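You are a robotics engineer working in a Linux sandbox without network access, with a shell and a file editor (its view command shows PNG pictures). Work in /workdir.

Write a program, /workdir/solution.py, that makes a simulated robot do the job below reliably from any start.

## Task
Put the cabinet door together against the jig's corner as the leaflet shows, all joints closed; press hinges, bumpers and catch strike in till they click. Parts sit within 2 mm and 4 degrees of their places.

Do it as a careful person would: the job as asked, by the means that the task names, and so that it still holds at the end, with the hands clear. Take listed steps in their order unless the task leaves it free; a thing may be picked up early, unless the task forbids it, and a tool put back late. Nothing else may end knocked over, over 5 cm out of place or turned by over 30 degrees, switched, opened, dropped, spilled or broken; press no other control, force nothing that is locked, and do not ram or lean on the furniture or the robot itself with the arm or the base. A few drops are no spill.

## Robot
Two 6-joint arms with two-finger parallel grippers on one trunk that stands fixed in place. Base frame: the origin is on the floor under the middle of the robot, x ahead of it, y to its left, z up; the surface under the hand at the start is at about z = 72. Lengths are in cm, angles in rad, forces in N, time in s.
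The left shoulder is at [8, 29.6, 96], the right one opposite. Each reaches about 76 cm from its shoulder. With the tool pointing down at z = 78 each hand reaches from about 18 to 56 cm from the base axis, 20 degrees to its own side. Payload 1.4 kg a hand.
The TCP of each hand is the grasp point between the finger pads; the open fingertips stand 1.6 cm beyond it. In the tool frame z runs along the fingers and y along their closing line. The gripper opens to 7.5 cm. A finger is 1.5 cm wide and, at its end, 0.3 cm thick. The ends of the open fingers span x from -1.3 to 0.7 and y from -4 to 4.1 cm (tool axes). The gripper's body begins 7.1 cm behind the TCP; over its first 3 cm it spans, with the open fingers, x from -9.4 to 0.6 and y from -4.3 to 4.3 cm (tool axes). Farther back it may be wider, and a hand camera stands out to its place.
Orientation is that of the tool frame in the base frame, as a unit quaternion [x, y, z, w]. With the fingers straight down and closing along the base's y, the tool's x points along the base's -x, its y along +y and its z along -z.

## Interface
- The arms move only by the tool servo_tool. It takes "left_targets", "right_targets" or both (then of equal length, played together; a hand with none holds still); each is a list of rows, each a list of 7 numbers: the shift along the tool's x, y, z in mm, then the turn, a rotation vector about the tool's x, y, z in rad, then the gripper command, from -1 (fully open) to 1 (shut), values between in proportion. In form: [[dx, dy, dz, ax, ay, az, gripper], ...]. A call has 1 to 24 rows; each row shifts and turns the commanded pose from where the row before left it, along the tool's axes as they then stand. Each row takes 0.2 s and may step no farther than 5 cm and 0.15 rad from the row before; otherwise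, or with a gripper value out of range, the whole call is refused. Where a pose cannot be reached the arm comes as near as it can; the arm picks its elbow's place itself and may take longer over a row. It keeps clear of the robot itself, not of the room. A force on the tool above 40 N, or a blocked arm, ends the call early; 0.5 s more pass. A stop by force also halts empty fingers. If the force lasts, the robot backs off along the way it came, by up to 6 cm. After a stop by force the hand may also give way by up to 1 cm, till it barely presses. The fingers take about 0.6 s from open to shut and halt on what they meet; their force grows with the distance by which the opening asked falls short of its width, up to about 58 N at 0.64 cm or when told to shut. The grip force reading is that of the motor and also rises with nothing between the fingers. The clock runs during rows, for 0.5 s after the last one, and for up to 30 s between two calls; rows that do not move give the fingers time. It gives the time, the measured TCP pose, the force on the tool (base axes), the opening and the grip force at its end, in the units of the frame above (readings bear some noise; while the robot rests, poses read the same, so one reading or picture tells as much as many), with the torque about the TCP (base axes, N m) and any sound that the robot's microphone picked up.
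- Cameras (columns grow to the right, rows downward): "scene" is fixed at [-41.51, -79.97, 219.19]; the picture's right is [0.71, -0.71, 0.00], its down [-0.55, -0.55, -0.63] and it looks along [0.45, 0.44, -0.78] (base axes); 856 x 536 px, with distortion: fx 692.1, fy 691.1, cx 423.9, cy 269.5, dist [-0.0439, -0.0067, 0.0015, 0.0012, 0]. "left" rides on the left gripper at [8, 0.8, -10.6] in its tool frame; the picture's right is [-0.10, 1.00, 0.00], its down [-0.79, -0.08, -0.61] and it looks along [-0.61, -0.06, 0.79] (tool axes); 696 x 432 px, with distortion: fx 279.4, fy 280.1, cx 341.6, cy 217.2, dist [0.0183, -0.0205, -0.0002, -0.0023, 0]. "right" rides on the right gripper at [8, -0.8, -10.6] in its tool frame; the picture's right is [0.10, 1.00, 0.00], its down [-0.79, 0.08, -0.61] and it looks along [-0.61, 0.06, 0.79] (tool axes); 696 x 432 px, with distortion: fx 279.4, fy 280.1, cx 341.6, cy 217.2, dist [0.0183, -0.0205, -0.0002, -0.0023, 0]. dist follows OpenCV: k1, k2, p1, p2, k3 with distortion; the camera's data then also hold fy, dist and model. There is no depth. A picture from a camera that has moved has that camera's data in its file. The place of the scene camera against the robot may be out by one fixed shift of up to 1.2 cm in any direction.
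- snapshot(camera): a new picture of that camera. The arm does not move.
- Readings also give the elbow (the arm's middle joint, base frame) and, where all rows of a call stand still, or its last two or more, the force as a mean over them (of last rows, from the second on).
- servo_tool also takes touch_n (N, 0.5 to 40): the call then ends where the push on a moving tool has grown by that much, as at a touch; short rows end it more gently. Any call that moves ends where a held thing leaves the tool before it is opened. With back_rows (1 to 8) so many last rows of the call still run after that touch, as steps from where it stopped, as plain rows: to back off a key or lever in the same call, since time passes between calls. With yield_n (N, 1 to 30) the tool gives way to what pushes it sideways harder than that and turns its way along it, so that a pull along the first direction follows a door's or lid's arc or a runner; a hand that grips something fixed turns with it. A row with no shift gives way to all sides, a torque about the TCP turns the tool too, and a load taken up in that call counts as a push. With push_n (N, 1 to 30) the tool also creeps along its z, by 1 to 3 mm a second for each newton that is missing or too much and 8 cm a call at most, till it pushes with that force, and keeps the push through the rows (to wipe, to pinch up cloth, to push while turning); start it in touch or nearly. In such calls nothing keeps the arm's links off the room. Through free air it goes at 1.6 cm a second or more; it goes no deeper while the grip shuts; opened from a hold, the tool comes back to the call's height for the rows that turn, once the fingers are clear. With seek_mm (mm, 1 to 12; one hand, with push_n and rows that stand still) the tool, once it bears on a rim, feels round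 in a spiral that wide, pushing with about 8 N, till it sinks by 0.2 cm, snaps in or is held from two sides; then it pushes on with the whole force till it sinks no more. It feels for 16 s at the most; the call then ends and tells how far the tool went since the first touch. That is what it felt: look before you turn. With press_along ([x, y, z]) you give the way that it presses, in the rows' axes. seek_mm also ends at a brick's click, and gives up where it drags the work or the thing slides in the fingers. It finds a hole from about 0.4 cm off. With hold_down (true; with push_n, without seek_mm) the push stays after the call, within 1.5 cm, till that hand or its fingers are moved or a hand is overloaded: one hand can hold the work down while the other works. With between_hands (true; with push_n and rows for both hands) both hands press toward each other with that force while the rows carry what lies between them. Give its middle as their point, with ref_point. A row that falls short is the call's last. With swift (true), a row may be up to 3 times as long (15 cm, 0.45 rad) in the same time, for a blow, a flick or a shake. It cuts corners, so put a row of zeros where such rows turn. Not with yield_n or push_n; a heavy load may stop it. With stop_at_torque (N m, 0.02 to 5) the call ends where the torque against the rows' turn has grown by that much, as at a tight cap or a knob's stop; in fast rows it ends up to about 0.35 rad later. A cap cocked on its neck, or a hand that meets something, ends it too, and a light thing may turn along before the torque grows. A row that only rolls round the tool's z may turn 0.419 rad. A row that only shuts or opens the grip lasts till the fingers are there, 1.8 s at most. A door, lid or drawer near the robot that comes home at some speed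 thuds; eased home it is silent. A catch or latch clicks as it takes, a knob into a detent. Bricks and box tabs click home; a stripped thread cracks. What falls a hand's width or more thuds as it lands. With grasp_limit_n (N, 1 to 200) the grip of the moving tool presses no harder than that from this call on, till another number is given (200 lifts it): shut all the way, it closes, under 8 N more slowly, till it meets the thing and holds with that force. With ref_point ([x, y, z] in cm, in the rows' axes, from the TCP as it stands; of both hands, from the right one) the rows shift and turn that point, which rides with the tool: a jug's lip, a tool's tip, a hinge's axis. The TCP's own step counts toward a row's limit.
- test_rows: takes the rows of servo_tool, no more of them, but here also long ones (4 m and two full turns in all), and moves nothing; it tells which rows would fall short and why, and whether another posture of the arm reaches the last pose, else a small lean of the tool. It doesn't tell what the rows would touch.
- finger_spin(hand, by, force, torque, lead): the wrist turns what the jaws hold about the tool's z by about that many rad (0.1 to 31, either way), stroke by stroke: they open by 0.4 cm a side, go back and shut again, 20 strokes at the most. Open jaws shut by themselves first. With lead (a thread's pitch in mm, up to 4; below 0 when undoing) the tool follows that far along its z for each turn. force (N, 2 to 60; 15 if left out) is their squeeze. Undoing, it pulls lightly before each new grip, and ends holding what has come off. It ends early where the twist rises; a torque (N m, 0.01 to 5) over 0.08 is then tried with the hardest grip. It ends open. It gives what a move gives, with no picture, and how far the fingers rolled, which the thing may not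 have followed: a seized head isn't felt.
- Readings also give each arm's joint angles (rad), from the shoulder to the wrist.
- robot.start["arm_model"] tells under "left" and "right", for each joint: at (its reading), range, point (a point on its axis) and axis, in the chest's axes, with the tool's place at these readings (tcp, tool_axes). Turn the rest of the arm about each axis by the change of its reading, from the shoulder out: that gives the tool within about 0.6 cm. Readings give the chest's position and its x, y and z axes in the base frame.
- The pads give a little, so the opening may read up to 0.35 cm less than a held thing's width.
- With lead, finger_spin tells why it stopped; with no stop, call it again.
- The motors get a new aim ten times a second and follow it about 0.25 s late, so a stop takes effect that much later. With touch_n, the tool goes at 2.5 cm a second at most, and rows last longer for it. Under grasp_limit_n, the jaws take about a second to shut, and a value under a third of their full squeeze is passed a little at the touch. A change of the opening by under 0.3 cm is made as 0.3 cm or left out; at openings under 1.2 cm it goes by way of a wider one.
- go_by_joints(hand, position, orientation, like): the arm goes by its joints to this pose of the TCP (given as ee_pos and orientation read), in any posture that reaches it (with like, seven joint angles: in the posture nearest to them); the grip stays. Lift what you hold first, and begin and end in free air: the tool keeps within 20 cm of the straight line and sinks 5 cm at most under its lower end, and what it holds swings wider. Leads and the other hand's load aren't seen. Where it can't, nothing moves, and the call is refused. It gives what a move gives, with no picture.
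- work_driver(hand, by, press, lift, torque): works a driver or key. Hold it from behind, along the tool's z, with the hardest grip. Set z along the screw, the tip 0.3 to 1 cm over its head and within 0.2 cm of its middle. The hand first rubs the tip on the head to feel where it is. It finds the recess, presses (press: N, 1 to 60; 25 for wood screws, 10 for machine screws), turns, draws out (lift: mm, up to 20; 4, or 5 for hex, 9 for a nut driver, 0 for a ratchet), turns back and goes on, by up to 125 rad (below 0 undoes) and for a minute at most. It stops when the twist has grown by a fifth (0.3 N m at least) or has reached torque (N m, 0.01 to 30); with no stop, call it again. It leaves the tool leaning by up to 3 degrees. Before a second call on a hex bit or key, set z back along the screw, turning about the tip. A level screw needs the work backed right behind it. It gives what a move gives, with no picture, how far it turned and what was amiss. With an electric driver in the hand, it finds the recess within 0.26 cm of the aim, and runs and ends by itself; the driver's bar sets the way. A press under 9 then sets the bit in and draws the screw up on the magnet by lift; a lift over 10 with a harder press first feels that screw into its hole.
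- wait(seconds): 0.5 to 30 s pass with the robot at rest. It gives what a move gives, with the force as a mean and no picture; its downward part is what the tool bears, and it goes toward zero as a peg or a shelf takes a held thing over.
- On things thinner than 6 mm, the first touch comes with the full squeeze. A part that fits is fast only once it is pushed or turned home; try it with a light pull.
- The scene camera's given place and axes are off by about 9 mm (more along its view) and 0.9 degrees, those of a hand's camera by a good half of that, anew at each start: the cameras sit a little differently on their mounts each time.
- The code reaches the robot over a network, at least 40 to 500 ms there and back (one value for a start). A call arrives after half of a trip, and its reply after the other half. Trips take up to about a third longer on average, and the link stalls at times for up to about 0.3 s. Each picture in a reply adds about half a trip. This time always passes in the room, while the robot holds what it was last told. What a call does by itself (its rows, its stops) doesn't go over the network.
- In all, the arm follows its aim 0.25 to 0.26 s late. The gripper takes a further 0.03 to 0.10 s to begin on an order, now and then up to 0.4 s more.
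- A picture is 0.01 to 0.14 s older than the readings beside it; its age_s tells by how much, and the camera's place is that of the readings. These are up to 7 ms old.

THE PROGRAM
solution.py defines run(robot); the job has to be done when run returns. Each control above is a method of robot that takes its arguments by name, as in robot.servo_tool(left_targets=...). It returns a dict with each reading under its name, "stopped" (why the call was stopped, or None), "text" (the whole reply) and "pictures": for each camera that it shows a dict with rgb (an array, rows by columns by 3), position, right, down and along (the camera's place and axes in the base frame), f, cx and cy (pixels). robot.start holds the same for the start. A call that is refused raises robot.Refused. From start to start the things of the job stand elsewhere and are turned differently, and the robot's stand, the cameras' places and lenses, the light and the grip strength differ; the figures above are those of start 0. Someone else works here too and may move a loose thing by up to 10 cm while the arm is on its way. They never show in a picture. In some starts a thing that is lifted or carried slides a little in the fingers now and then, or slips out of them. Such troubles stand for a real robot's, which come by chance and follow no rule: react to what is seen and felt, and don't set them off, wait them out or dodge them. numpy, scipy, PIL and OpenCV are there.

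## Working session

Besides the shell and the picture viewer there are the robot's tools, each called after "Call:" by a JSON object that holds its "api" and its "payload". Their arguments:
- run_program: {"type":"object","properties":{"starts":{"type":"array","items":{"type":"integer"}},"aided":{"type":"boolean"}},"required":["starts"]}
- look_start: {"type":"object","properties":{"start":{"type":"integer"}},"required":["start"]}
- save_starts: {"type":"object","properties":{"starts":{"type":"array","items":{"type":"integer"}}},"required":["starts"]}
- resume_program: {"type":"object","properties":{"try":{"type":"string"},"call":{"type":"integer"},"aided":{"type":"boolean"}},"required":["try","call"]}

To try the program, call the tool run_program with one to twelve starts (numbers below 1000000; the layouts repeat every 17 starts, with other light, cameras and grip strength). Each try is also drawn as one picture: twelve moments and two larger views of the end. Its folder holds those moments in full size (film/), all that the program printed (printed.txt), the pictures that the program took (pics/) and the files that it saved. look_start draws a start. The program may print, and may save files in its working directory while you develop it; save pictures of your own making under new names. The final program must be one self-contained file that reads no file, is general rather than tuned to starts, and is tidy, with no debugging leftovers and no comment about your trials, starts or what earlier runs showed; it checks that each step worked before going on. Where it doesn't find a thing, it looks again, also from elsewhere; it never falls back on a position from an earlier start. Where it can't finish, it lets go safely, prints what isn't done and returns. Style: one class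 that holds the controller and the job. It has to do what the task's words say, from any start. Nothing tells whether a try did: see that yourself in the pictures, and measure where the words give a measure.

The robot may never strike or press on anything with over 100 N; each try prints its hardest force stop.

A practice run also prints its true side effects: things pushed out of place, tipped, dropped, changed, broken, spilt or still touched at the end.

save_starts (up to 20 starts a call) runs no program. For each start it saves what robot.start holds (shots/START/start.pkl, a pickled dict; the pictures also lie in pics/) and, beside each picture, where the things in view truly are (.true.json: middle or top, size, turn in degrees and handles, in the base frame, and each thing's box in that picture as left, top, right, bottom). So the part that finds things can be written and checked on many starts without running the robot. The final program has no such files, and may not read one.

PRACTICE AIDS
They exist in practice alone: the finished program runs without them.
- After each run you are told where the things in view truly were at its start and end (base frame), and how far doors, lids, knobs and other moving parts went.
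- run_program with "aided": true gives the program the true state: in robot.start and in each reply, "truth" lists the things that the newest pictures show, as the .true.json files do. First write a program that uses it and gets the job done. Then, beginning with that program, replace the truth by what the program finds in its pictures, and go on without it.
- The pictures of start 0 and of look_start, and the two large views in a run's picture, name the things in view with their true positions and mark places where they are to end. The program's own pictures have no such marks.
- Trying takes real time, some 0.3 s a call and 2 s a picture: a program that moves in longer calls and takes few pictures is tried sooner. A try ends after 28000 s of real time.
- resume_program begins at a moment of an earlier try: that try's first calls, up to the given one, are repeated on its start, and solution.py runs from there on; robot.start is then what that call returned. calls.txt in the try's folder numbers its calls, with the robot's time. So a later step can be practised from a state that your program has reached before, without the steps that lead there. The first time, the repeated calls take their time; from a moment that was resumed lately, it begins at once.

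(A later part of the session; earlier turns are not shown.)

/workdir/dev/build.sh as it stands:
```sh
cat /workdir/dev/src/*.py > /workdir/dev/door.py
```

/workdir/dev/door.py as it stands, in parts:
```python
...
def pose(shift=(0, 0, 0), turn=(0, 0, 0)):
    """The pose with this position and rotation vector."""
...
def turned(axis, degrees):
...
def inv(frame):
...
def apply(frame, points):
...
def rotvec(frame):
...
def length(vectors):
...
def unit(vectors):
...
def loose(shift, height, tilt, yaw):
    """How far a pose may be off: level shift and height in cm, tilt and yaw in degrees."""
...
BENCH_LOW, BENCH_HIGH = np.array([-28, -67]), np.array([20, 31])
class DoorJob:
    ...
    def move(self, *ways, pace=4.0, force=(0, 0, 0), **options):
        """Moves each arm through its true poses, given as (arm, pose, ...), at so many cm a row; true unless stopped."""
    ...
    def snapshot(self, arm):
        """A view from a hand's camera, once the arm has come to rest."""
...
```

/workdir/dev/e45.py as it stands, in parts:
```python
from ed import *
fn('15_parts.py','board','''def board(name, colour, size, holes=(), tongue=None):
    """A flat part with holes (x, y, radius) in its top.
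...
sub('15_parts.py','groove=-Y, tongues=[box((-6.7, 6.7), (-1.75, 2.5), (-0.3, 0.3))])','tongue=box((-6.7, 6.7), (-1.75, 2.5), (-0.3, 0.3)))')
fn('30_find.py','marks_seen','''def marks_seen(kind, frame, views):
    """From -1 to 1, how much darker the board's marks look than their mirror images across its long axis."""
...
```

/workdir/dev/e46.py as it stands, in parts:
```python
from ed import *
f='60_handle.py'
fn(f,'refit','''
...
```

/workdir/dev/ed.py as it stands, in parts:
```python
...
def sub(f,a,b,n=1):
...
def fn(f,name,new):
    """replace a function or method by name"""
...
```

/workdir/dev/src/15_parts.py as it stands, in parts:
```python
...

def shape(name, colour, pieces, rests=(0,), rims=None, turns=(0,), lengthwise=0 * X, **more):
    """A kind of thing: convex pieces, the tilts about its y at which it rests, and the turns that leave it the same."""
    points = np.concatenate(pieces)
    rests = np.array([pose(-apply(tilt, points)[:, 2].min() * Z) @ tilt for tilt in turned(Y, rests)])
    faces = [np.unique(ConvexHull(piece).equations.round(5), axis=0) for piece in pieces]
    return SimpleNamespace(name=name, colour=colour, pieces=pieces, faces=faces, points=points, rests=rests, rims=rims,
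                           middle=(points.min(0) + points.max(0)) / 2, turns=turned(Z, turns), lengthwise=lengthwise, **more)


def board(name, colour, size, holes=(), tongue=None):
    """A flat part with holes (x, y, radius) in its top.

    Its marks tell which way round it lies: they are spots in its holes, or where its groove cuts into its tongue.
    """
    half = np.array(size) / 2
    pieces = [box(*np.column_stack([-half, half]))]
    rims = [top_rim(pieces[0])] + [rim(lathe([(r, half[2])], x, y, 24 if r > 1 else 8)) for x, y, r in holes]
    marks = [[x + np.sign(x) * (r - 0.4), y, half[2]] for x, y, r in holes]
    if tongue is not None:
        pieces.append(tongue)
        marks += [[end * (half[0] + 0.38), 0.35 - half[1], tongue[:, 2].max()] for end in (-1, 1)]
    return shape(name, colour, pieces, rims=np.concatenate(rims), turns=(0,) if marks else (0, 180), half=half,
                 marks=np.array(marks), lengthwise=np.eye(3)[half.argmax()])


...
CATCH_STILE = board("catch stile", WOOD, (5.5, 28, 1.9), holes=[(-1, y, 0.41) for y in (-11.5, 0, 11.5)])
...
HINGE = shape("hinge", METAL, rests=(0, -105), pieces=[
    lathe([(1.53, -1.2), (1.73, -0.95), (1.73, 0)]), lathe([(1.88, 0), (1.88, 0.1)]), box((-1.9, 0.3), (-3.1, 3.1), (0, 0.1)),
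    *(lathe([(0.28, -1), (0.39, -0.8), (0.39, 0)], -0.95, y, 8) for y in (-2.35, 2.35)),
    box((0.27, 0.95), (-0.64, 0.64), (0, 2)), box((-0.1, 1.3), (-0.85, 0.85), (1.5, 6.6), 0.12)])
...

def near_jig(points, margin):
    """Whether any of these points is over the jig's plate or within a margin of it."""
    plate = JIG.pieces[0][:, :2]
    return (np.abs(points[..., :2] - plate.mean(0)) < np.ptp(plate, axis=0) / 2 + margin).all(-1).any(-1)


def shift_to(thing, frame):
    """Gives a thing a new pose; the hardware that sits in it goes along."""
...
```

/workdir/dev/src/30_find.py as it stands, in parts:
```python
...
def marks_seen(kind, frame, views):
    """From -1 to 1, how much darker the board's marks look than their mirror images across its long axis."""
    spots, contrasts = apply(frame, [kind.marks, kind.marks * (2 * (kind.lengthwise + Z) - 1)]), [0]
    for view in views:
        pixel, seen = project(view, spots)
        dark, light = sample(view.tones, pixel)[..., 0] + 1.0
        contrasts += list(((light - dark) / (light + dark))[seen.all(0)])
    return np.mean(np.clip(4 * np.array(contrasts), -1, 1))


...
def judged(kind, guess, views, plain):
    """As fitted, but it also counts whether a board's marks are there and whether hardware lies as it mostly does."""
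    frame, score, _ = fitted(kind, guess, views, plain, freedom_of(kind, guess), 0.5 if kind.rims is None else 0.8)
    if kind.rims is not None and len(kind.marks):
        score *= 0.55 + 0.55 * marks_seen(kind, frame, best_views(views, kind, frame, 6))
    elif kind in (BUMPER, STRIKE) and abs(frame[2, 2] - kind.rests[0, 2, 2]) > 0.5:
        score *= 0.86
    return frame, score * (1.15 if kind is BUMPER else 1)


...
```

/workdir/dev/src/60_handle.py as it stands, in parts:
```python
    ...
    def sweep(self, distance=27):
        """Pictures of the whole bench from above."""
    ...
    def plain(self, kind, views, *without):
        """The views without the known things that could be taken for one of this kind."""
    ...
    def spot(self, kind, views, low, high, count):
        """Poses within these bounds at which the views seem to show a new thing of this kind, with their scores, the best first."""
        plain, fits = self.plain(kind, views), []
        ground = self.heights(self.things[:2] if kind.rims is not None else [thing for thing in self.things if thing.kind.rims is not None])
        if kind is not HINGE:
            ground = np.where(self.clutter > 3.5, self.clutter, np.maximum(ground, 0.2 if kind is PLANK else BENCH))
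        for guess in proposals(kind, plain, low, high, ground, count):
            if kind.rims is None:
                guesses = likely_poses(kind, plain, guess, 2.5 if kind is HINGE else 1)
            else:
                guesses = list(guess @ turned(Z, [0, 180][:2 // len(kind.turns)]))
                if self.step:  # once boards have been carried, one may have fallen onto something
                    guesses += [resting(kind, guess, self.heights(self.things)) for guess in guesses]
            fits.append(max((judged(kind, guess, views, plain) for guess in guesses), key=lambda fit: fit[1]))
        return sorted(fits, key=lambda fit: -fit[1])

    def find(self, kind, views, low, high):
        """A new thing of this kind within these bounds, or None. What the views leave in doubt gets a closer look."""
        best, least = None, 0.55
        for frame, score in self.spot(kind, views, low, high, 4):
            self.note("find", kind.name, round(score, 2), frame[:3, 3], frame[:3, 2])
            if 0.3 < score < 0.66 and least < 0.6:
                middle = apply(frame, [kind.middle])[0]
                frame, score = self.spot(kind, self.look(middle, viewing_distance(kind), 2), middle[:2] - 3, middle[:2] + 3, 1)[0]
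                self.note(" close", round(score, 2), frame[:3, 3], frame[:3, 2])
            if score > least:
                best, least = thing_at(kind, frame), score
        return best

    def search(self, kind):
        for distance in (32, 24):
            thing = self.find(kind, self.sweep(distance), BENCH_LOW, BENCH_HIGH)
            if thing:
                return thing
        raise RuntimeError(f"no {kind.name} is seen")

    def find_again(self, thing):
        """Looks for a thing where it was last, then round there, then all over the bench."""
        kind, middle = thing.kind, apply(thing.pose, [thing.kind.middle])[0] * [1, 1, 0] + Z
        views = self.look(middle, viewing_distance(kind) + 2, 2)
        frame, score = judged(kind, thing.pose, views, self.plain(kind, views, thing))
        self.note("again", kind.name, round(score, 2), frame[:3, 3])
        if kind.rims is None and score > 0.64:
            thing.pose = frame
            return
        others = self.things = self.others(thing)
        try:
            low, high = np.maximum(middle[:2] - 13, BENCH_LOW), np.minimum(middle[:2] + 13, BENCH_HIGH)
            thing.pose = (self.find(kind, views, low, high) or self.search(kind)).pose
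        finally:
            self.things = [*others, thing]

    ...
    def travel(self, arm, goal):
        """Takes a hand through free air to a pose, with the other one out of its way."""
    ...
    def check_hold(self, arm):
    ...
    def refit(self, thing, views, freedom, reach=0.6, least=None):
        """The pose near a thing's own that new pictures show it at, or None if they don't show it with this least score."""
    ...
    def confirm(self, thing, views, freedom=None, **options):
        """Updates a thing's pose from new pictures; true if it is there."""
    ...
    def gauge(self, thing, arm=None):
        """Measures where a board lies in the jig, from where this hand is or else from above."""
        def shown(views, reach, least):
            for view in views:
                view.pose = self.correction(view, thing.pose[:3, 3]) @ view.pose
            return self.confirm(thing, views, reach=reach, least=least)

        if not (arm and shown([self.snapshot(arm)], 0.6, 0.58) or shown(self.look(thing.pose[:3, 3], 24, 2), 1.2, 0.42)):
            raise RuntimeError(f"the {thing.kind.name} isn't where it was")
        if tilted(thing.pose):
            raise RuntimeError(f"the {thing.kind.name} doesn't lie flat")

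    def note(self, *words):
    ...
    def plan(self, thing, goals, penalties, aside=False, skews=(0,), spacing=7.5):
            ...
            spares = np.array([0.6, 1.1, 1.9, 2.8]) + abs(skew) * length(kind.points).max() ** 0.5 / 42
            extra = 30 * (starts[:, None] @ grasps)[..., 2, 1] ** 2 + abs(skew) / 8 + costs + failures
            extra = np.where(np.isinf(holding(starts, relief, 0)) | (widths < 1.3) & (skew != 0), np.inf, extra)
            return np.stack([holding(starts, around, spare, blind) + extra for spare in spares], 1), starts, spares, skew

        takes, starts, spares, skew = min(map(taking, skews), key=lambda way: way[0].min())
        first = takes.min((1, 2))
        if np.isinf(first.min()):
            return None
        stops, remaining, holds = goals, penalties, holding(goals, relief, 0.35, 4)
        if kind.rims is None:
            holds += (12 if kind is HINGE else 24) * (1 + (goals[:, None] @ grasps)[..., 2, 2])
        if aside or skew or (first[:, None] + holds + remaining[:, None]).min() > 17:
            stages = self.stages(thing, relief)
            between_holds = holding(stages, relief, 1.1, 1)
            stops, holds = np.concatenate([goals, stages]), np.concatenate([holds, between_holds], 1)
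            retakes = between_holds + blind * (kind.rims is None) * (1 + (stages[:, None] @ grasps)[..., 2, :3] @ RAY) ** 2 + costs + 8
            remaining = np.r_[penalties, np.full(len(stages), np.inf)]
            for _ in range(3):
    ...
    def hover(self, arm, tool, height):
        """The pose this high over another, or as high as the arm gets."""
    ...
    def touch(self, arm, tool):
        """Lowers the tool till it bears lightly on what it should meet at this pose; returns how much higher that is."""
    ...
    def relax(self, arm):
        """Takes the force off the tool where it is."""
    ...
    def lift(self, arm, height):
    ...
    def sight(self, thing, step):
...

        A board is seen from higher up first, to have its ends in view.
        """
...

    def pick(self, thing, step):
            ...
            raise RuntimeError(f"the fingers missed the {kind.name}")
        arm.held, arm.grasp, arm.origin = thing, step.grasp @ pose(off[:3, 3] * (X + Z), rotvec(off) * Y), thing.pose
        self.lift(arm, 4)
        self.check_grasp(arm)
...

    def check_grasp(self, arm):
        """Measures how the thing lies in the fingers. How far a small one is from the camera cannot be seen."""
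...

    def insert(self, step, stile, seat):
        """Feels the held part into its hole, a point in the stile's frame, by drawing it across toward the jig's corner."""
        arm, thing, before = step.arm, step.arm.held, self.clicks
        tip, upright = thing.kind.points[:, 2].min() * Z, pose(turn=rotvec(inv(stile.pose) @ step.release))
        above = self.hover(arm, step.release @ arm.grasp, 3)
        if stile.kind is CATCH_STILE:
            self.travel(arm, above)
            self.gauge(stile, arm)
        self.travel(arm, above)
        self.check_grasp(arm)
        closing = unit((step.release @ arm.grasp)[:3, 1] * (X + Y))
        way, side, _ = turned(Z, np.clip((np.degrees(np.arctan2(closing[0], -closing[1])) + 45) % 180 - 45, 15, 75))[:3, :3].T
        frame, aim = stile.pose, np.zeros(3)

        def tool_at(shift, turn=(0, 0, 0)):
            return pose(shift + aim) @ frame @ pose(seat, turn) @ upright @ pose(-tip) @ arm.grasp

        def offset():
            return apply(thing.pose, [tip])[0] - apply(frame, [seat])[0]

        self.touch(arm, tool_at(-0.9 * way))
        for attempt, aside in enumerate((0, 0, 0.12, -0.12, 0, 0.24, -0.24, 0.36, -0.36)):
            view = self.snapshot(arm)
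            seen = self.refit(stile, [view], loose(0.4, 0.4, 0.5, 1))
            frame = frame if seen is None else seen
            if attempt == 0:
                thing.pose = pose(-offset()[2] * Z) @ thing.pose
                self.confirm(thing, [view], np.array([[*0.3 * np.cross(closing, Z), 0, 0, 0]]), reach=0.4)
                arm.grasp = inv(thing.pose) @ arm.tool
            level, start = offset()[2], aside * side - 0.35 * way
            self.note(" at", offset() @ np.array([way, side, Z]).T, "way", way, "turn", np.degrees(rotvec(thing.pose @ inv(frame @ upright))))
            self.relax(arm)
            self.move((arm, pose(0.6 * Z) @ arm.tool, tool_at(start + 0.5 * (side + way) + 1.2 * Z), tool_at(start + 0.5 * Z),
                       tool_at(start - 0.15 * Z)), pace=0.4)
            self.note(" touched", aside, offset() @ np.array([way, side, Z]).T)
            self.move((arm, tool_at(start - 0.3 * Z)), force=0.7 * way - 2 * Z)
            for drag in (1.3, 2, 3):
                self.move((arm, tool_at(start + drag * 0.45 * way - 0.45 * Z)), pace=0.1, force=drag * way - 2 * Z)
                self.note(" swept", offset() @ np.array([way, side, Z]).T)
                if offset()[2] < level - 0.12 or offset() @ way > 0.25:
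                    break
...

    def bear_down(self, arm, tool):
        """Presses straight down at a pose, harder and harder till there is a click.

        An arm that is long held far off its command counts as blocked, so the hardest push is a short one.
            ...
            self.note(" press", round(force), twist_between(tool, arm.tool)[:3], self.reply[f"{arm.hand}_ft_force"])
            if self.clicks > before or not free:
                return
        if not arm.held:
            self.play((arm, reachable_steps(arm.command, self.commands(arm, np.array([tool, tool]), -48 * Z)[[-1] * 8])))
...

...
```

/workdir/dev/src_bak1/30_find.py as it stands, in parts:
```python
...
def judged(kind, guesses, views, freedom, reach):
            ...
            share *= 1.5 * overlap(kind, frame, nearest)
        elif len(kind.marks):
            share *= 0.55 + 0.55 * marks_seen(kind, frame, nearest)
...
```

```bash
cd /workdir/dev; cat > e47.py <<'E'
from ed import *
f='60_handle.py'
sub('15_parts.py','lengthwise=0 * X, **more):','lengthwise=0 * X, marks=(), **more):')
sub('15_parts.py','turns=turned(Z, turns), lengthwise=lengthwise, **more)','turns=turned(Z, turns), lengthwise=lengthwise,\n                           marks=np.array(marks), **more)')
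sub('15_parts.py','marks=np.array(marks), lengthwise=np.eye(3)[half.argmax()])','marks=marks, lengthwise=np.eye(3)[half.argmax()])')
sub('30_find.py','''    """From -1 to 1, how much darker the board's marks look than their mirror images across its long axis."""
''','''    """From -1 to 1, how much darker a board's marks look than their mirror images across its long axis."""
    if not len(kind.marks):
        return 0
''')
sub('30_find.py','if kind.rims is not None and len(kind.marks):','if len(kind.marks):')
sub(f,'''    def find(self, kind, views, low, high):''','''    def find(self, kind, views, low, high, least=0.55):''')
sub(f,'best, least = None, 0.55\n','best = None\n')
sub(f,'''        for distance in (32, 24):
            thing = self.find(kind, self.sweep(distance), BENCH_LOW, BENCH_HIGH)''','''        for distance, least in ((32, 0.52), (24, 0.4)):
            thing = self.find(kind, self.sweep(distance), BENCH_LOW, BENCH_HIGH, least)''')
sub(f,'''        frame, score = judged(kind, thing.pose, views, self.plain(kind, views, thing))
        self.note("again", kind.name, round(score, 2), frame[:3, 3])
        if kind.rims is None and score > 0.64:
            thing.pose = frame
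            return
''','''        if kind.rims is None:
            frame, score = judged(kind, thing.pose, views, self.plain(kind, views, thing))
            self.note("again", kind.name, round(score, 2), frame[:3, 3])
            if score > 0.64:
                thing.pose = frame
                return
        elif self.confirm(thing, views, least=0.75) and marks_seen(kind, thing.pose, views) > -0.15:
            return
''')
sub(f,'24, 2), 1.2, 0.42)):','24, 2), 1.2, 0.3 if thing.home else 0.42)):')
sub(f,'''                return None
        return view
''','''                return None
        if not near_goal(thing) and marks_seen(kind, thing.pose, [view]) < -0.15:
            self.note("TURNED ROUND", kind.name)
            thing.pose = thing.pose @ turned(Z, 180)
        return view
''')
sub(f,'''        A board is seen from higher up first, to have its ends in view.''','''        A board is seen from higher up first, to have its ends in view; from close by its marks show which way round it lies.''')
sub('15_parts.py','def near_jig(','''def near_goal(thing):
    return thing.goal is not None and length((thing.goal - thing.pose)[:2, 3]) < 3


def near_jig(''')
sub(f,'''        arm.held, arm.grasp, arm.origin = thing, step.grasp @ pose(off[:3, 3] * (X + Z), rotvec(off) * Y), thing.pose
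        self.lift(arm, 4)''','''        arm.held, arm.grasp, arm.origin = thing, step.grasp @ pose(off[:3, 3] * (X + Z), rotvec(off) * Y), tool @ inv(step.grasp)
        if near_goal(thing):  # it has to come out of the grooves before it can rise
            out = pose(np.minimum((thing.goal - thing.pose)[:3, 3] - [1, 1.3, 0], 0) * (X + Y))
            arm.origin = out @ arm.origin
            self.move((arm, out @ arm.tool), pace=0.4)
        self.lift(arm, 4)''')
fn(f,'insert','''
    def insert(self, step, stile, seat):
        """Feels the held part into its hole, a point in the stile's frame, by drawing it across toward the jig's corner.

        Where it catches, it is rocked in under a rising push.
        """
        arm, thing, before = step.arm, step.arm.held, self.clicks
        tip, upright = thing.kind.points[:, 2].min() * Z, pose(turn=rotvec(inv(stile.pose) @ step.release))
        above = self.hover(arm, step.release @ arm.grasp, 3)
        if stile.kind is CATCH_STILE:
            self.travel(arm, above)
            self.gauge(stile, arm)
        self.travel(arm, above)
        self.check_grasp(arm)
        closing = unit((step.release @ arm.grasp)[:3, 1] * (X + Y))
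        way, side, _ = turned(Z, np.clip((np.degrees(np.arctan2(closing[0], -closing[1])) + 45) % 180 - 45, 15, 75))[:3, :3].T
        frame, aim = stile.pose, np.zeros(3)

        def tool_at(shift, turn=(0, 0, 0)):
            return pose(shift + aim) @ frame @ pose(seat, turn) @ upright @ pose(-tip) @ arm.grasp

        def offset():
            return apply(thing.pose, [tip])[0] - apply(frame, [seat])[0]

        def depth():
            return level - apply(thing.pose, [tip])[0, 2]

        self.touch(arm, tool_at(-0.9 * way))
        for attempt, aside in enumerate((0, 0, 0.12, -0.12, 0, 0.24, -0.24, 0.36, -0.36)):
            view = self.snapshot(arm)
            seen = self.refit(stile, [view], loose(0.4, 0.4, 0.5, 1))
            frame = frame if seen is None else seen
            if attempt == 0:
                thing.pose = pose(-offset()[2] * Z) @ thing.pose
                self.confirm(thing, [view], np.array([[*0.3 * np.cross(closing, Z), 0, 0, 0]]), reach=0.4)
                arm.grasp, level = inv(thing.pose) @ arm.tool, apply(thing.pose, [tip])[0, 2]
            start = aside * side - 0.35 * way
            self.note(" at", offset() @ np.array([way, side, Z]).T, "way", way, "turn", np.degrees(rotvec(thing.pose @ inv(frame @ upright))))
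            self.relax(arm)
            self.move((arm, pose(0.6 * Z) @ arm.tool, tool_at(start + 0.5 * (side + way) + 1.2 * Z), tool_at(start + 0.5 * Z),
                       tool_at(start - 0.15 * Z)), pace=0.4)
            self.note(" touched", aside, offset() @ np.array([way, side, Z]).T, "%.2f" % depth())
            self.move((arm, tool_at(start - 0.3 * Z)), force=0.7 * way - 2 * Z)
            for drag in (1.3, 2, 3):
                self.move((arm, tool_at(start + drag * 0.45 * way - 0.45 * Z)), pace=0.1, force=drag * way - 2 * Z)
                self.note(" swept", offset() @ np.array([way, side, Z]).T, "%.2f" % depth())
                if depth() > 0.12 or offset() @ way > 0.5 or drag > 1.3 and abs(offset() @ way) < 0.3 and depth() > 0.06:
                    break
            for push, rock in zip((3.5, 5, 6, 7, 7, 7, 7), np.radians([0 * Z, 5 * Z, -5 * Z, 3 * side, -3 * side, 3 * way, -3 * way])):
                if depth() > -0.42 * tip[2] or self.clicks > before or depth() < 0.12 and (offset() @ way > 0.5 or push > 6):
                    break
                self.move((arm, tool_at(offset() - aim - 0.5 * Z, rock)), pace=0.4, force=0.3 * way - push * Z)
                self.note(" wiggled", push, offset() @ np.array([way, side, Z]).T, "%.2f" % depth())
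            self.check_hold(arm)
            if depth() > (0.5 if thing.kind is HINGE else 0.26) or self.clicks > before:
                shift_to(stile, pose(np.minimum(offset(), 0) * (X + Y)) @ stile.pose)
                return
            aim -= 0.5 * (offset() @ side - aside) * side
        raise RuntimeError(f"the {thing.kind.name} doesn't go into its hole")
''')
sub(f,'''            if self.clicks > before or not free:
                return
        if not arm.held:''','''            if self.clicks > before or not free or not arm.held and arm.tool[2, 3] < tool[2, 3] - 0.5:
                return
        if not arm.held:''')
sub(f,'''"""Presses straight down at a pose, harder and harder till there is a click.
''','''"""Presses straight down at a pose, harder and harder till there is a click or the fingertips slip off.
''')
E
python3 e47.py; sh build.sh; cat src/40_plan.py; cat p6.py
```

```text
# ---------------------------------------------------------------- room to move

RADII = np.array([0, 0.125, 0.25, 0.5, 1, 2], np.float32)
ATTITUDES = aimed(0, 0, 0, *grid(np.arange(-180, 180, 15), np.arange(-45, 61, 15), np.arange(-45, 46, 15)).T)


def raise_map(heights, thing):
    """Raises a height map to the thing's upper faces."""
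    for piece, faces in zip(placed(thing.kind, thing.pose), thing.kind.faces):
        first, last = (np.clip((ends[:2] - MAP_LOW) / CELL + 1, 0, heights.shape).astype(int)
                       for ends in (piece.min(0) - CELL, piece.max(0)))
        patch = heights[first[0]:last[0], first[1]:last[1]]
        faces = faces @ inv(thing.pose)
        slopes = np.where(faces[:, 2] < 0, np.minimum(faces[:, 2], -1e-3), np.maximum(faces[:, 2], 1e-3))
        places = MAP_LOW + CELL * grid(*map(np.arange, first, last))
        levels = -(places @ faces[:, :2].T + faces[:, 3] - 0.02) / slopes
        top, bottom = levels[:, slopes > 0].min(1), levels[:, slopes < 0].max(1)
        np.maximum(patch, np.where(top >= bottom, top - 0.02, BENCH).reshape(patch.shape), out=patch, casting="unsafe")


def grown(heights):
    """The height map with everything on it made wider by each of RADII."""
    discs = [cv2.getStructuringElement(cv2.MORPH_ELLIPSE, (2 * round(radius / CELL) + 1,) * 2) for radius in RADII]
    return np.stack([cv2.dilate(heights, disc) for disc in discs], -1)


def gaps(relief, points):
    """How far points are from what the map shows. Height counts double, as it is the better known."""
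    return np.minimum(RADII, 2 * (points[..., 2:].astype(np.float32) - under(relief, points))).max(-1)


def gripper_points(opening):
    """Points on the gripper, its camera and its wrist, and how many times more room than the fingertips each wants."""
    levels = [1.6, 1.25, 0.9, 0.3, -0.4, -1, -1.6, -2.4, -3.5, -4.7, -6]
    sections = np.column_stack([np.interp(levels, FINGER[::-1, 0], column[::-1]) for column in FINGER.T])
    points = np.concatenate([
        *finger_points(opening, sections, np.linspace(0, 1, 4)),
        grid(np.linspace(-10.7, 0.6, 5), np.linspace(-4.3, 4.3, 5), [-7.1]), grid([-10.7, -5, 0.6], [-4.6, 0, 4.6], [-10.1]),
        grid([6.5, 10.2], [-2.6, 0, 2.6], [-13.5, -8.9]), grid([3.5, 11.6], [-2.6, 0, 2.6], [-11]),
        lathe([(4.5, -14), (4.5, -19)], WRIST[0], sides=8)])
    return points, np.interp(points[:, 2], [-7, 0], [4, 1])


def room(arm, relief, tools, opening, load=None, least_slack=0.04, in_flight=False):
    """The room round the gripper at these poses, by its tightest point; below zero if the arm cannot get there.

    A hand in flight strays from its path, so its fingers and its load then want as much room as the rest of it.
    """
    points, wants = gripper_points(opening)
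    if in_flight:
        points, wants = points if load is None else np.concatenate([points, load]), 4
    flat, points = tools.reshape(-1, 4, 4).astype(np.float32), points.astype(np.float32)
    result, reached = np.full(len(flat), -1.0), np.flatnonzero(flat[:, 2, 2] < 0.5)
    reached = reached[(gaps(relief, apply(flat[reached], points[::23])) > -2).all(1)]
    joints = joints_for(arm, flat[reached])
    reached, joints = reached[slack(joints) > least_slack], joints[slack(joints) > least_slack]
    for first in range(0, len(reached), 500):
        batch = slice(first, first + 500)
        frames, spots = forward(arm.hand, joints[batch]), apply(flat[reached[batch]], points) - np.float32(0.5 * in_flight * Z)
        body = off_body(apply(frames[:, -1], points[::2])).min(1)
        forearm = gaps(relief, (base_of(arm) @ frames[:, 3])[:, None, :3, 3] + 4 * np.r_[np.eye(3), -np.eye(3)]).min(1)
        result[reached[batch]] = np.min([(gaps(relief, spots) / wants).min(1), body / 2, forearm / 4], 0)
    return np.maximum(result, -1).reshape(tools.shape[:-2])


def strain(arm, tools):
    """A cost for postures near the joints' limits, across the trunk or at full stretch."""
    joints = joints_for(arm, tools)
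    stretch = np.interp(joints[..., 2], [0.3, 0.7, 0.9], [24, 1.5, 0])
    return 0.1 / np.maximum(slack(joints), 0.01) + 5 * np.maximum(joints[..., 0] - 0.8, 0) + stretch


def awkwardness(arm, relief, tools, opening, hover=2.5):
    """The cost of working at these poses, coming straight down to them; infinite where that cannot be done."""
    clear = room(arm, relief, tools, opening)
    costs, fine = np.full(clear.shape, np.inf), clear > 0.1
    reached = slack(joints_for(arm, pose(hover * Z) @ tools[fine])) > 0.03
    costs[fine] = np.where(reached, 0.5 / clear[fine] + strain(arm, tools[fine]), np.inf)
    return costs


def route(arm, relief, goal, load):
    """The lowest way through free air to the goal, as poses to go to in turn."""
    ends = np.array([arm.tool, goal])
    least_slack = min(0.04, slack(joints_for(arm, ends)).min() - 0.02)

    def distance(start, end):
        return length(twist_between(start, end) * np.repeat([1, 12], 3))

    def shortfall(stops):
        path = np.concatenate([between(arm, *leg, np.linspace(0, 1, int(distance(*leg)) + 2)) for leg in zip(stops, stops[1:])])
        wanted = np.minimum(0.45, 0.2 * distance(ends[:, None], path).min(0) - 0.3)
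        return (np.maximum(wanted - room(arm, relief, path, arm.opening, load, least_slack, in_flight=True), 0) ** 2).sum()

    to_shoulder = (base_of(arm) @ forward(arm.hand, arm.joints)[0] - ends)[:, :3, 3] * (X + Y)
    to_ease = to_shoulder - 36 * unit(to_shoulder)
    ways = [[arm.tool, goal]]
    for back, up in sorted(grid([0, 3, 7, 12, 20], [0, 2, 4, 7, 11, 16, 22]).tolist(), key=sum)[1:]:
        rises = np.maximum(ends[:, 2, 3].min() + up - ends[:, 2, 3], 0)
        ways.append([arm.tool, *pose(to_ease * back / 20 + np.outer(rises, Z)) @ ends, goal])
    costs = list(itertools.takewhile(bool, map(shortfall, ways)))
    return ways[len(costs) if len(costs) < len(ways) else np.argmin(costs + np.linspace(0, 0.01, len(ways)))]


# ---------------------------------------------------------------- grasps

def lowest(tools, opening=0):
    """How far the fingers reach down from the TCP."""
    return (finger_points(opening).reshape(-1, 3) @ np.swapaxes(tools[..., :3, :3], -1, -2))[..., 2].min(-1)


def board_grasps(kind, pitches):
    """Tool poses in a board's frame with the fingers on its long sides, what each costs, and the width between them."""
    depths, spans = ([0.7], [0, 1.5, 3, 8.4]) if kind is PLANK else ([0.62, 1.4], np.array([0, 0.15, 0.3]) * kind.half.max())
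    flip, pitch, depth, shift = grid([0, 180], pitches, depths, np.unique([spans, np.negative(spans)])).T
    tools = aimed(0, 0, 0, flip, pitch)
    tools[:, 0, 3] = shift - apply(tools, [[-0.15, 0, 1.3]])[:, 0, 0]
    tools[:, 2, 3] = kind.half[2] - depth - lowest(tools)
    costs = np.abs(shift) / 3 + (pitch / 30) ** 2 / depth + 1 / depth
    return turned(Z, 0 if kind is RAIL else 90) @ tools, costs, 2 * kind.half[:2].min()


def arm_grasps(pitches):
    """The same for the sides of a hinge's arm."""
    flip, pitch, height, depth = grid([0, 180], pitches, [3.2, 4.4, 5.4], [0.6, 1.1]).T
    tools = pose(0.6 * X + np.outer(height, Z)) @ aimed(0, 0, 0, flip, pitch) @ pose(np.outer(depth - 1.6, Z) + 0.2 * X)
    return tools, np.abs(height - 4.2) / 2 + 1 / depth, 1.7


def under_pads(tools, points):
    """How far inside the fingers' outline these points lie, seen along the closing line."""
    x, _, z = np.moveaxis(apply(inv(tools), points), -1, 0)
    return np.min([1.6 - z, FINGER_FRONT - x, x - np.interp(z, FINGER[::-1, 0], FINGER[::-1, 1])], 0)


def end_on(middle, headings, depths, shifts):
    """Tool poses that close along a part's axis. They come from these headings, to these depths past the axis."""
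    heading, flip, depth, shift = grid(headings, [0, 180], depths, shifts).T
    return (pose(middle * Z) @ turned(Z, heading) @ turned(Y, -90) @ turned(Z, 90 + flip)
            @ pose(np.outer(depth - 1.6, Z) + np.outer(shift + 0.2, X)))


def cup_grasps(headings):
    """Grasps across the rim of a hinge's cup and the pin next to it, clear of the foot of the arm."""
    tools = end_on(-0.55, headings, np.arange(-0.9, 0.7, 0.25), np.arange(-2.25, 2.3, 0.25))
    rim_cover = under_pads(tools, lathe([(1.45, 0)], sides=48)).max(1)
    pin_cover = under_pads(tools, [[-0.95, -2.35, 0], [-0.95, 2.35, 0]]).max(1)
    foot = -under_pads(tools, grid([0.27, 0.6, 0.95], [-0.64, 0, 0.64], [0])).max(1)
    margin = np.minimum(foot, np.maximum(rim_cover, pin_cover + 0.15) + 0.5 * np.clip(np.minimum(rim_cover, pin_cover), -0.2, 0.3))
    return tools[margin > 0.35], 2 / margin[margin > 0.35], 1.25


def head_grasps(kind, pitches):
    """The same for the round head of a bumper or the strike; the more of its side the pads cover, the better."""
    radius, height = kind.pieces[0][16, ::2]
    flip, pitch, depth, shift = grid([0, 180], pitches, [0.15, 0.3, 0.5], [-0.25, 0, 0.25]).T
    tools = pose(height / 2 * Z) @ aimed(0, 0, 0, flip, pitch) @ pose(np.outer(depth - 1.6, Z) + np.outer(shift + 0.16, X))
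    cover = np.clip(0.5 + under_pads(tools, np.linspace(0, height, 9)[:, None] * Z) / 0.5, 0, 1).mean(1)
    return tools[cover > 0.55], 8 * (1 - cover[cover > 0.55]), 2 * radius


def grasps_of(kind, spacing):
    """All grasps for a kind of thing, at pitches so many degrees apart, with their costs and widths."""
    pitches = np.arange(-180, 180, spacing)
    if kind.rims is not None:
        families = [board_grasps(kind, pitches[np.abs(pitches - 5) < 52])]
    elif kind is HINGE:
        families = [arm_grasps(pitches[np.abs(pitches) < 166]), cup_grasps(pitches[np.abs(pitches) < 53])]
    else:
        families = [head_grasps(kind, pitches)]
    if kind is BUMPER:
        families.append((end_on(0.1, [0], [0.2], [-0.25, 0, 0.25]), np.tile([6, 4, 6], 2), 2))
    return [np.concatenate(part) for part in zip(*((tools, costs, np.full(len(tools), width)) for tools, costs, width in families))]


def outline(kind):
    """Points all round a thing, close enough together to check its room by."""
    if kind.rims is None:
        return kind.points[::3]
    counts = np.ceil(kind.half[:2] * 1.5).astype(int) + 1
    bottom = grid(*(np.linspace(-half, half, count) for half, count in zip(kind.half, counts)), [-kind.half[2]])
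    return np.concatenate([kind.points, bottom[(np.abs(bottom[:, :2]) > kind.half[:2] - 0.01).any(1)]])


def levelled(thing):
    """The pose that a thing is taken by, and how much lower the fingers then go.

    A plank that leans is taken more nearly level than it lies, with the lower finger just on the bench.
    """
    if thing.kind is not PLANK or abs(thing.pose[2, 0]) < 0.1:
        return thing.pose, 0
    tilt = np.arcsin(thing.pose[2, 0])
    frame = thing.pose @ pose(turn=(tilt - np.clip(tilt, -0.15, 0.15)) * Y)
    rise = max(apply(thing.pose, PLANK.points)[:, 2].min(), BENCH) + 0.35 - apply(frame, PLANK.points)[:, 2].min()
    return pose(rise * Z) @ frame, 0.2
# whole job on a kinematic fake robot: plans and routes
from p2 import *
import door as D
D.FRICTION[:]=0
class Fake:
    class Refused(Exception): pass
    def __init__(s,j):
        s.j=j;s.t=0;s.n=0;s.p={a.hand:a.reading for a in j.arms};s.o={a.hand:a.opening for a in j.arms};s.w={};s.heard=''
    def rep(s):
        r=dict(stopped=None,time=s.t,text=s.heard);s.heard='';s.n+=1;s.t+=.3
        for h,p in s.p.items():
            r[h+'_ee_pos']=p[:3,3];r[h+'_orientation']=Rotation.from_matrix(p[:3,:3]).as_quat();r[h+'_joint angles']=np.insert(inverse(h,p),2,0);r[h+'_opening']=s.o[h];r[h+'_ft_force']=0
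        return r
    def servo_tool(s,**kw):
        for h in HANDS:
            rows=kw.get(h+'_targets')
            if rows is None: continue
            for r in np.array(rows):
                assert length(r[:3])<=50 and length(r[3:6])<=.15
                s.p[h]=s.p[h]@pose(r[:3]/10,r[3:6])
                if slack(inverse(h,s.p[h]))<0: print('   !!UNREACH',h,inverse(h,s.p[h]))
            s.o[h]=(1-r[6])/2*7.5
            if s.o[h]<.01: s.o[h]=s.w.get(h,0)
            else: s.w.pop(h,0) if not s.picking else 0
            n=len(rows)
        s.t+=.5+.2*n
        return s.rep()
    picking=False
    def wait(s,seconds): s.t+=seconds; return s.rep()
    def go_by_joints(s,**k): return s.rep()
QUIET=('  fit',' closed',' in hand',' put',' at',' touched',' swept',' wiggled',' press',' pushed','  short','SEATED',' ground',' dragged',' jab',' push')
DoorJob.note=lambda s,*w:0 if w[0].startswith(QUIET) else print('  [%.0f]'%s.robot.t,*w)
DoorJob.snapshot=lambda s,a:(s.robot.wait(1.5),SimpleNamespace(pose=np.eye(4)))[1]
DoorJob.refit=lambda s,t,*a,**k:t.pose
DoorJob.correction=lambda s,*a:np.eye(4)
DoorJob.find_again=lambda s,t:s.look(t.pose[:3,3],24,2)
def wrap(name,f):
    o=getattr(DoorJob,name); setattr(DoorJob,name,lambda s,*a,**k:f(o,s,*a,**k))
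def pick(o,s,t,step):
    s.robot.w[step.arm.hand]=step.width-.1; s.robot.picking=True
    try: return o(s,t,step)
    finally: s.robot.picking=False
wrap('pick',pick)
def touch(o,s,arm,tool): s.descend(arm,tool,1); return 0
wrap('touch',touch)
def push(o,s,t,way,force):
    p=t.pose;o(s,t,way,force); d=(t.goal-p)[:3,3]; shift_to(t,pose(d*way+way[0]*d*Z)@p)
wrap('push',push)
def drag(o,s,t,sh): p=t.pose;print('   DRAG',sh);o(s,t,sh);t.pose=pose(sh)@p
wrap('drag',drag)
def insert(o,s,step,stile,seat):
    p=stile.pose;s.travel(step.arm,s.hover(step.arm,step.release@step.arm.grasp,3));s.descend(step.arm,step.release@step.arm.grasp,1)
wrap('insert',insert)
def bear(o,s,arm,tool):
    give=np.abs(bearing(arm,forward(arm.hand,joints_for(arm,tool)),Z)/STIFFNESS).max(); print('     static %.0f N'%(.16/give),'q3 %.2f'%arm.joints[2])
    s.clicks+=not arm.held
wrap('bear_down',bear)
oroute=D.route
def route(arm,relief,goal,load):
    t0=time.time();way=oroute(arm,relief,goal,load); dt=time.time()-t0
    path=np.concatenate([between(arm,*p,np.linspace(0,1,25)) for p in zip(way,way[1:])])
    r=room(arm,relief,path,arm.opening,load,0,True); away=length(twist_between(np.array([arm.tool,goal])[:,None],path)*np.repeat([1,12],3)).min(0)
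    bad=np.minimum(.45,.2*away-.3)-r
    if bad.max()>0.25 or dt>4: print('     ROUTE',arm.hand,'short %.2f at %d/%d away %.1f room %.2f'%(bad.max(),bad.argmax(),len(path),away[bad.argmax()],r[bad.argmax()]),arm.tool[:3,3],goal[:3,3],'dt %.1f'%dt,'held' if arm.held else '')
    return way
D.route=route
REAL={int(f.split('start')[1].split('/')[0])%17:f for f in sorted(glob.glob('/workdir/runs/0[34][0-9]_start*/ck_cal.pkl')) if f.split('/')[3]>='037'}
REAL={**{int(f[9:-4]):f for f in glob.glob('cache/cal*.pkl')},**{k:f for k,f in REAL.items() if f.split('/')[3]>='040'}}
for i in map(int,sys.argv[1:]):
    if i in REAL: j=restore(REAL[i],None)
    else:
        j=synth(i,False); j.clutter[(j.clutter<4)]=BENCH; j.anchors=j.things[:1]
        if len(j.all(PLANK))<3: j.things.append(thing_at(PLANK,pose([-15,15,-.3])))
        for t in j.things: t.home=False
    print('layout',i,CORN[i],'real' if i in REAL else '',flush=True); t0=time.time()
    j.robot=Fake(j);j.troubles=(RuntimeError,)
    for a in j.arms: a.command=a.reading;a.trim*=0;a.held=None;a.asked=a.opening
    j.read(j.robot.rep())
    try:
        j.clear_jig(); j.build(); j.fit_hardware(); j.close_up()
        for a in j.arms: j.park(a)
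    except RuntimeError as e: print('FAIL',e)
    print('cpu %.0f'%(time.time()-t0),'calls',j.robot.n,'t %.0f'%j.robot.t,flush=True)
```

```bash
cd /workdir/dev; cat > e48.py <<'E'
from ed import *
f='60_handle.py'
sub(f,'''                if depth() > 0.12 or offset() @ way > 0.5 or drag > 1.3 and abs(offset() @ way) < 0.3 and depth() > 0.06:
                    break
            for push, rock in zip((3.5, 5, 6, 7, 7, 7, 7), np.radians([0 * Z, 5 * Z, -5 * Z, 3 * side, -3 * side, 3 * way, -3 * way])):
                if depth() > -0.42 * tip[2] or self.clicks > before or depth() < 0.12 and (offset() @ way > 0.5 or push > 6):
                    break
                self.move((arm, tool_at(offset() - aim - 0.5 * Z, rock)), pace=0.4, force=0.3 * way - push * Z)
                self.note(" wiggled", push, offset() @ np.array([way, side, Z]).T, "%.2f" % depth())
''','''                if depth() > 0.12 or drag > 1.3 and offset() @ way < 0.5:
                    rock_in()
                if depth() > 0.12 or offset() @ way > 0.5:
                    break
''')
sub(f,'''        self.touch(arm, tool_at(-0.9 * way))
''','''        def rock_in():
            for push, turn in zip((3.5, 5, 6, 7, 7, 7, 7), np.radians([0 * Z, 5 * Z, -5 * Z, 3 * side, -3 * side, 3 * way, -3 * way])):
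                if depth() > -0.42 * tip[2] or self.clicks > before or push > 6 and depth() < 0.12:
                    return
                self.move((arm, tool_at(offset() - aim - 0.5 * Z, turn)), pace=0.4, force=0.3 * way - push * Z)
                self.note(" wiggled", push, offset() @ np.array([way, side, Z]).T, "%.2f" % depth())

        self.touch(arm, tool_at(-0.9 * way))
''')
E
python3 e48.py; sh build.sh; (python3 p6.py 0 > o1.txt 2>&1 &) ; python3 p6.py 3 > o2.txt 2>&1; sleep 20; tail -n 12 o1.txt o2.txt | cut -c1-200
```

```text
==> o1.txt <==
  File "/workdir/dev/door.py", line 1734, in sight
    if not near_goal(thing) and marks_seen(kind, thing.pose, [view]) < -0.15:
                                ~~~~~~~~~~^^^^^^^^^^^^^^^^^^^^^^^^^^
  File "/workdir/dev/door.py", line 887, in marks_seen
    pixel, seen = project(view, spots)
                  ~~~~~~~^^^^^^^^^^^^^
  File "/workdir/dev/door.py", line 396, in project
    spots = pixels(view, local)
  File "/workdir/dev/door.py", line 375, in pixels
    k1, k2, p1, p2 = view.distortion[:4].tolist()
                     ^^^^^^^^^^^^^^^
AttributeError: 'types.SimpleNamespace' object has no attribute 'distortion'

==> o2.txt <==
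  File "/workdir/dev/door.py", line 1734, in sight
    if not near_goal(thing) and marks_seen(kind, thing.pose, [view]) < -0.15:
                                ~~~~~~~~~~^^^^^^^^^^^^^^^^^^^^^^^^^^
  File "/workdir/dev/door.py", line 887, in marks_seen
    pixel, seen = project(view, spots)
                  ~~~~~~~^^^^^^^^^^^^^
  File "/workdir/dev/door.py", line 396, in project
    spots = pixels(view, local)
  File "/workdir/dev/door.py", line 375, in pixels
    k1, k2, p1, p2 = view.distortion[:4].tolist()
                     ^^^^^^^^^^^^^^^
AttributeError: 'types.SimpleNamespace' object has no attribute 'distortion'
```

```bash
cd /workdir/dev; sed -i 's/^D.FRICTION\[:\]=0/D.FRICTION[:]=0; D.marks_seen=lambda *a:1/' p6.py; (python3 p6.py 0 > o1.txt 2>&1 &) ; python3 p6.py 3 > o2.txt 2>&1; sleep 25; tail -n 8 o1.txt o2.txt | cut -c1-200
```

```text
==> o1.txt <==
  [1253] plan bumper l 24.0 = 13.3+2.3+8.4+0.0 GOAL [-21.2  -2.5   2.3] 1.0 z [ 0.71 -0.   -0.71] [-0.35 -0.61 -0.71] cam -0.7 0.7 w 1.4 1.1 
  [1303]  fingertips 0 [ 0.07  0.25 -0.97] 4.4
     static 62 N q3 2.57
  [1319] plan bumper r 32.7 = 3.8+0.2+1.4+27.3 stage [ -6.5 -43.9   0.1] 0.0 z [ 0.18  0.19 -0.97] [ 0.    0.26 -0.97] cam -0.3 -0.3 w 1.4 1.1 
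  [1362] plan bumper r 19.3 = 2.1+2.1+15.1+0.0 GOAL [-21.2 -25.5   2.3] 1.0 z [ 0.    0.61 -0.79] [-0.4   0.69 -0.61] cam 0.6 -0.8 w 1.4 1.1 
  [1411]  fingertips 1 [-0.07  0.25 -0.97] 4.7
     static 37 N q3 2.07
cpu 199 calls 671 t 1547

==> o2.txt <==
  [1256] plan bumper l 20.0 = 2.8+2.1+15.1+0.0 GOAL [-21.2  -2.5   2.3] 1.0 z [ 0.53  0.3  -0.79] [-0.21 -0.77 -0.61] cam 0.6 -0.8 w 1.4 1.1 
  [1308]  fingertips 0 [-0.07 -0.25 -0.97] 3.8
     static 35 N q3 1.90
  [1323] plan bumper r 32.8 = 3.0+0.2+1.6+28.1 stage [-14.  -18.6   1.9] 0.0 z [ 0.25 -0.08 -0.97] [ 0.13 -0.22 -0.97] cam -0.3 -0.3 w 1.4 1.9 
  [1372] plan bumper r 20.1 = 2.8+2.1+15.1+0.0 GOAL [-21.2 -25.5   2.3] 1.0 z [-0.3   0.53 -0.79] [-0.    0.79 -0.61] cam 0.6 -0.8 w 1.4 1.1 
  [1414]  fingertips 1 [-0.07  0.25 -0.97] 3.7
     static 30 N q3 1.76
cpu 198 calls 674 t 1578
```

```bash
cd /workdir/dev; cp -r src src_bak11; cat ../solution.py; du -sh ../runs; df -h /workdir | tail -1
```

```text
import sys; sys.path.insert(0,'/workdir/dev')
from devrun import *
def run(robot): whole(robot)
6.3G	../runs
/dev/vda        252G  8.6G   73G  11% /
```

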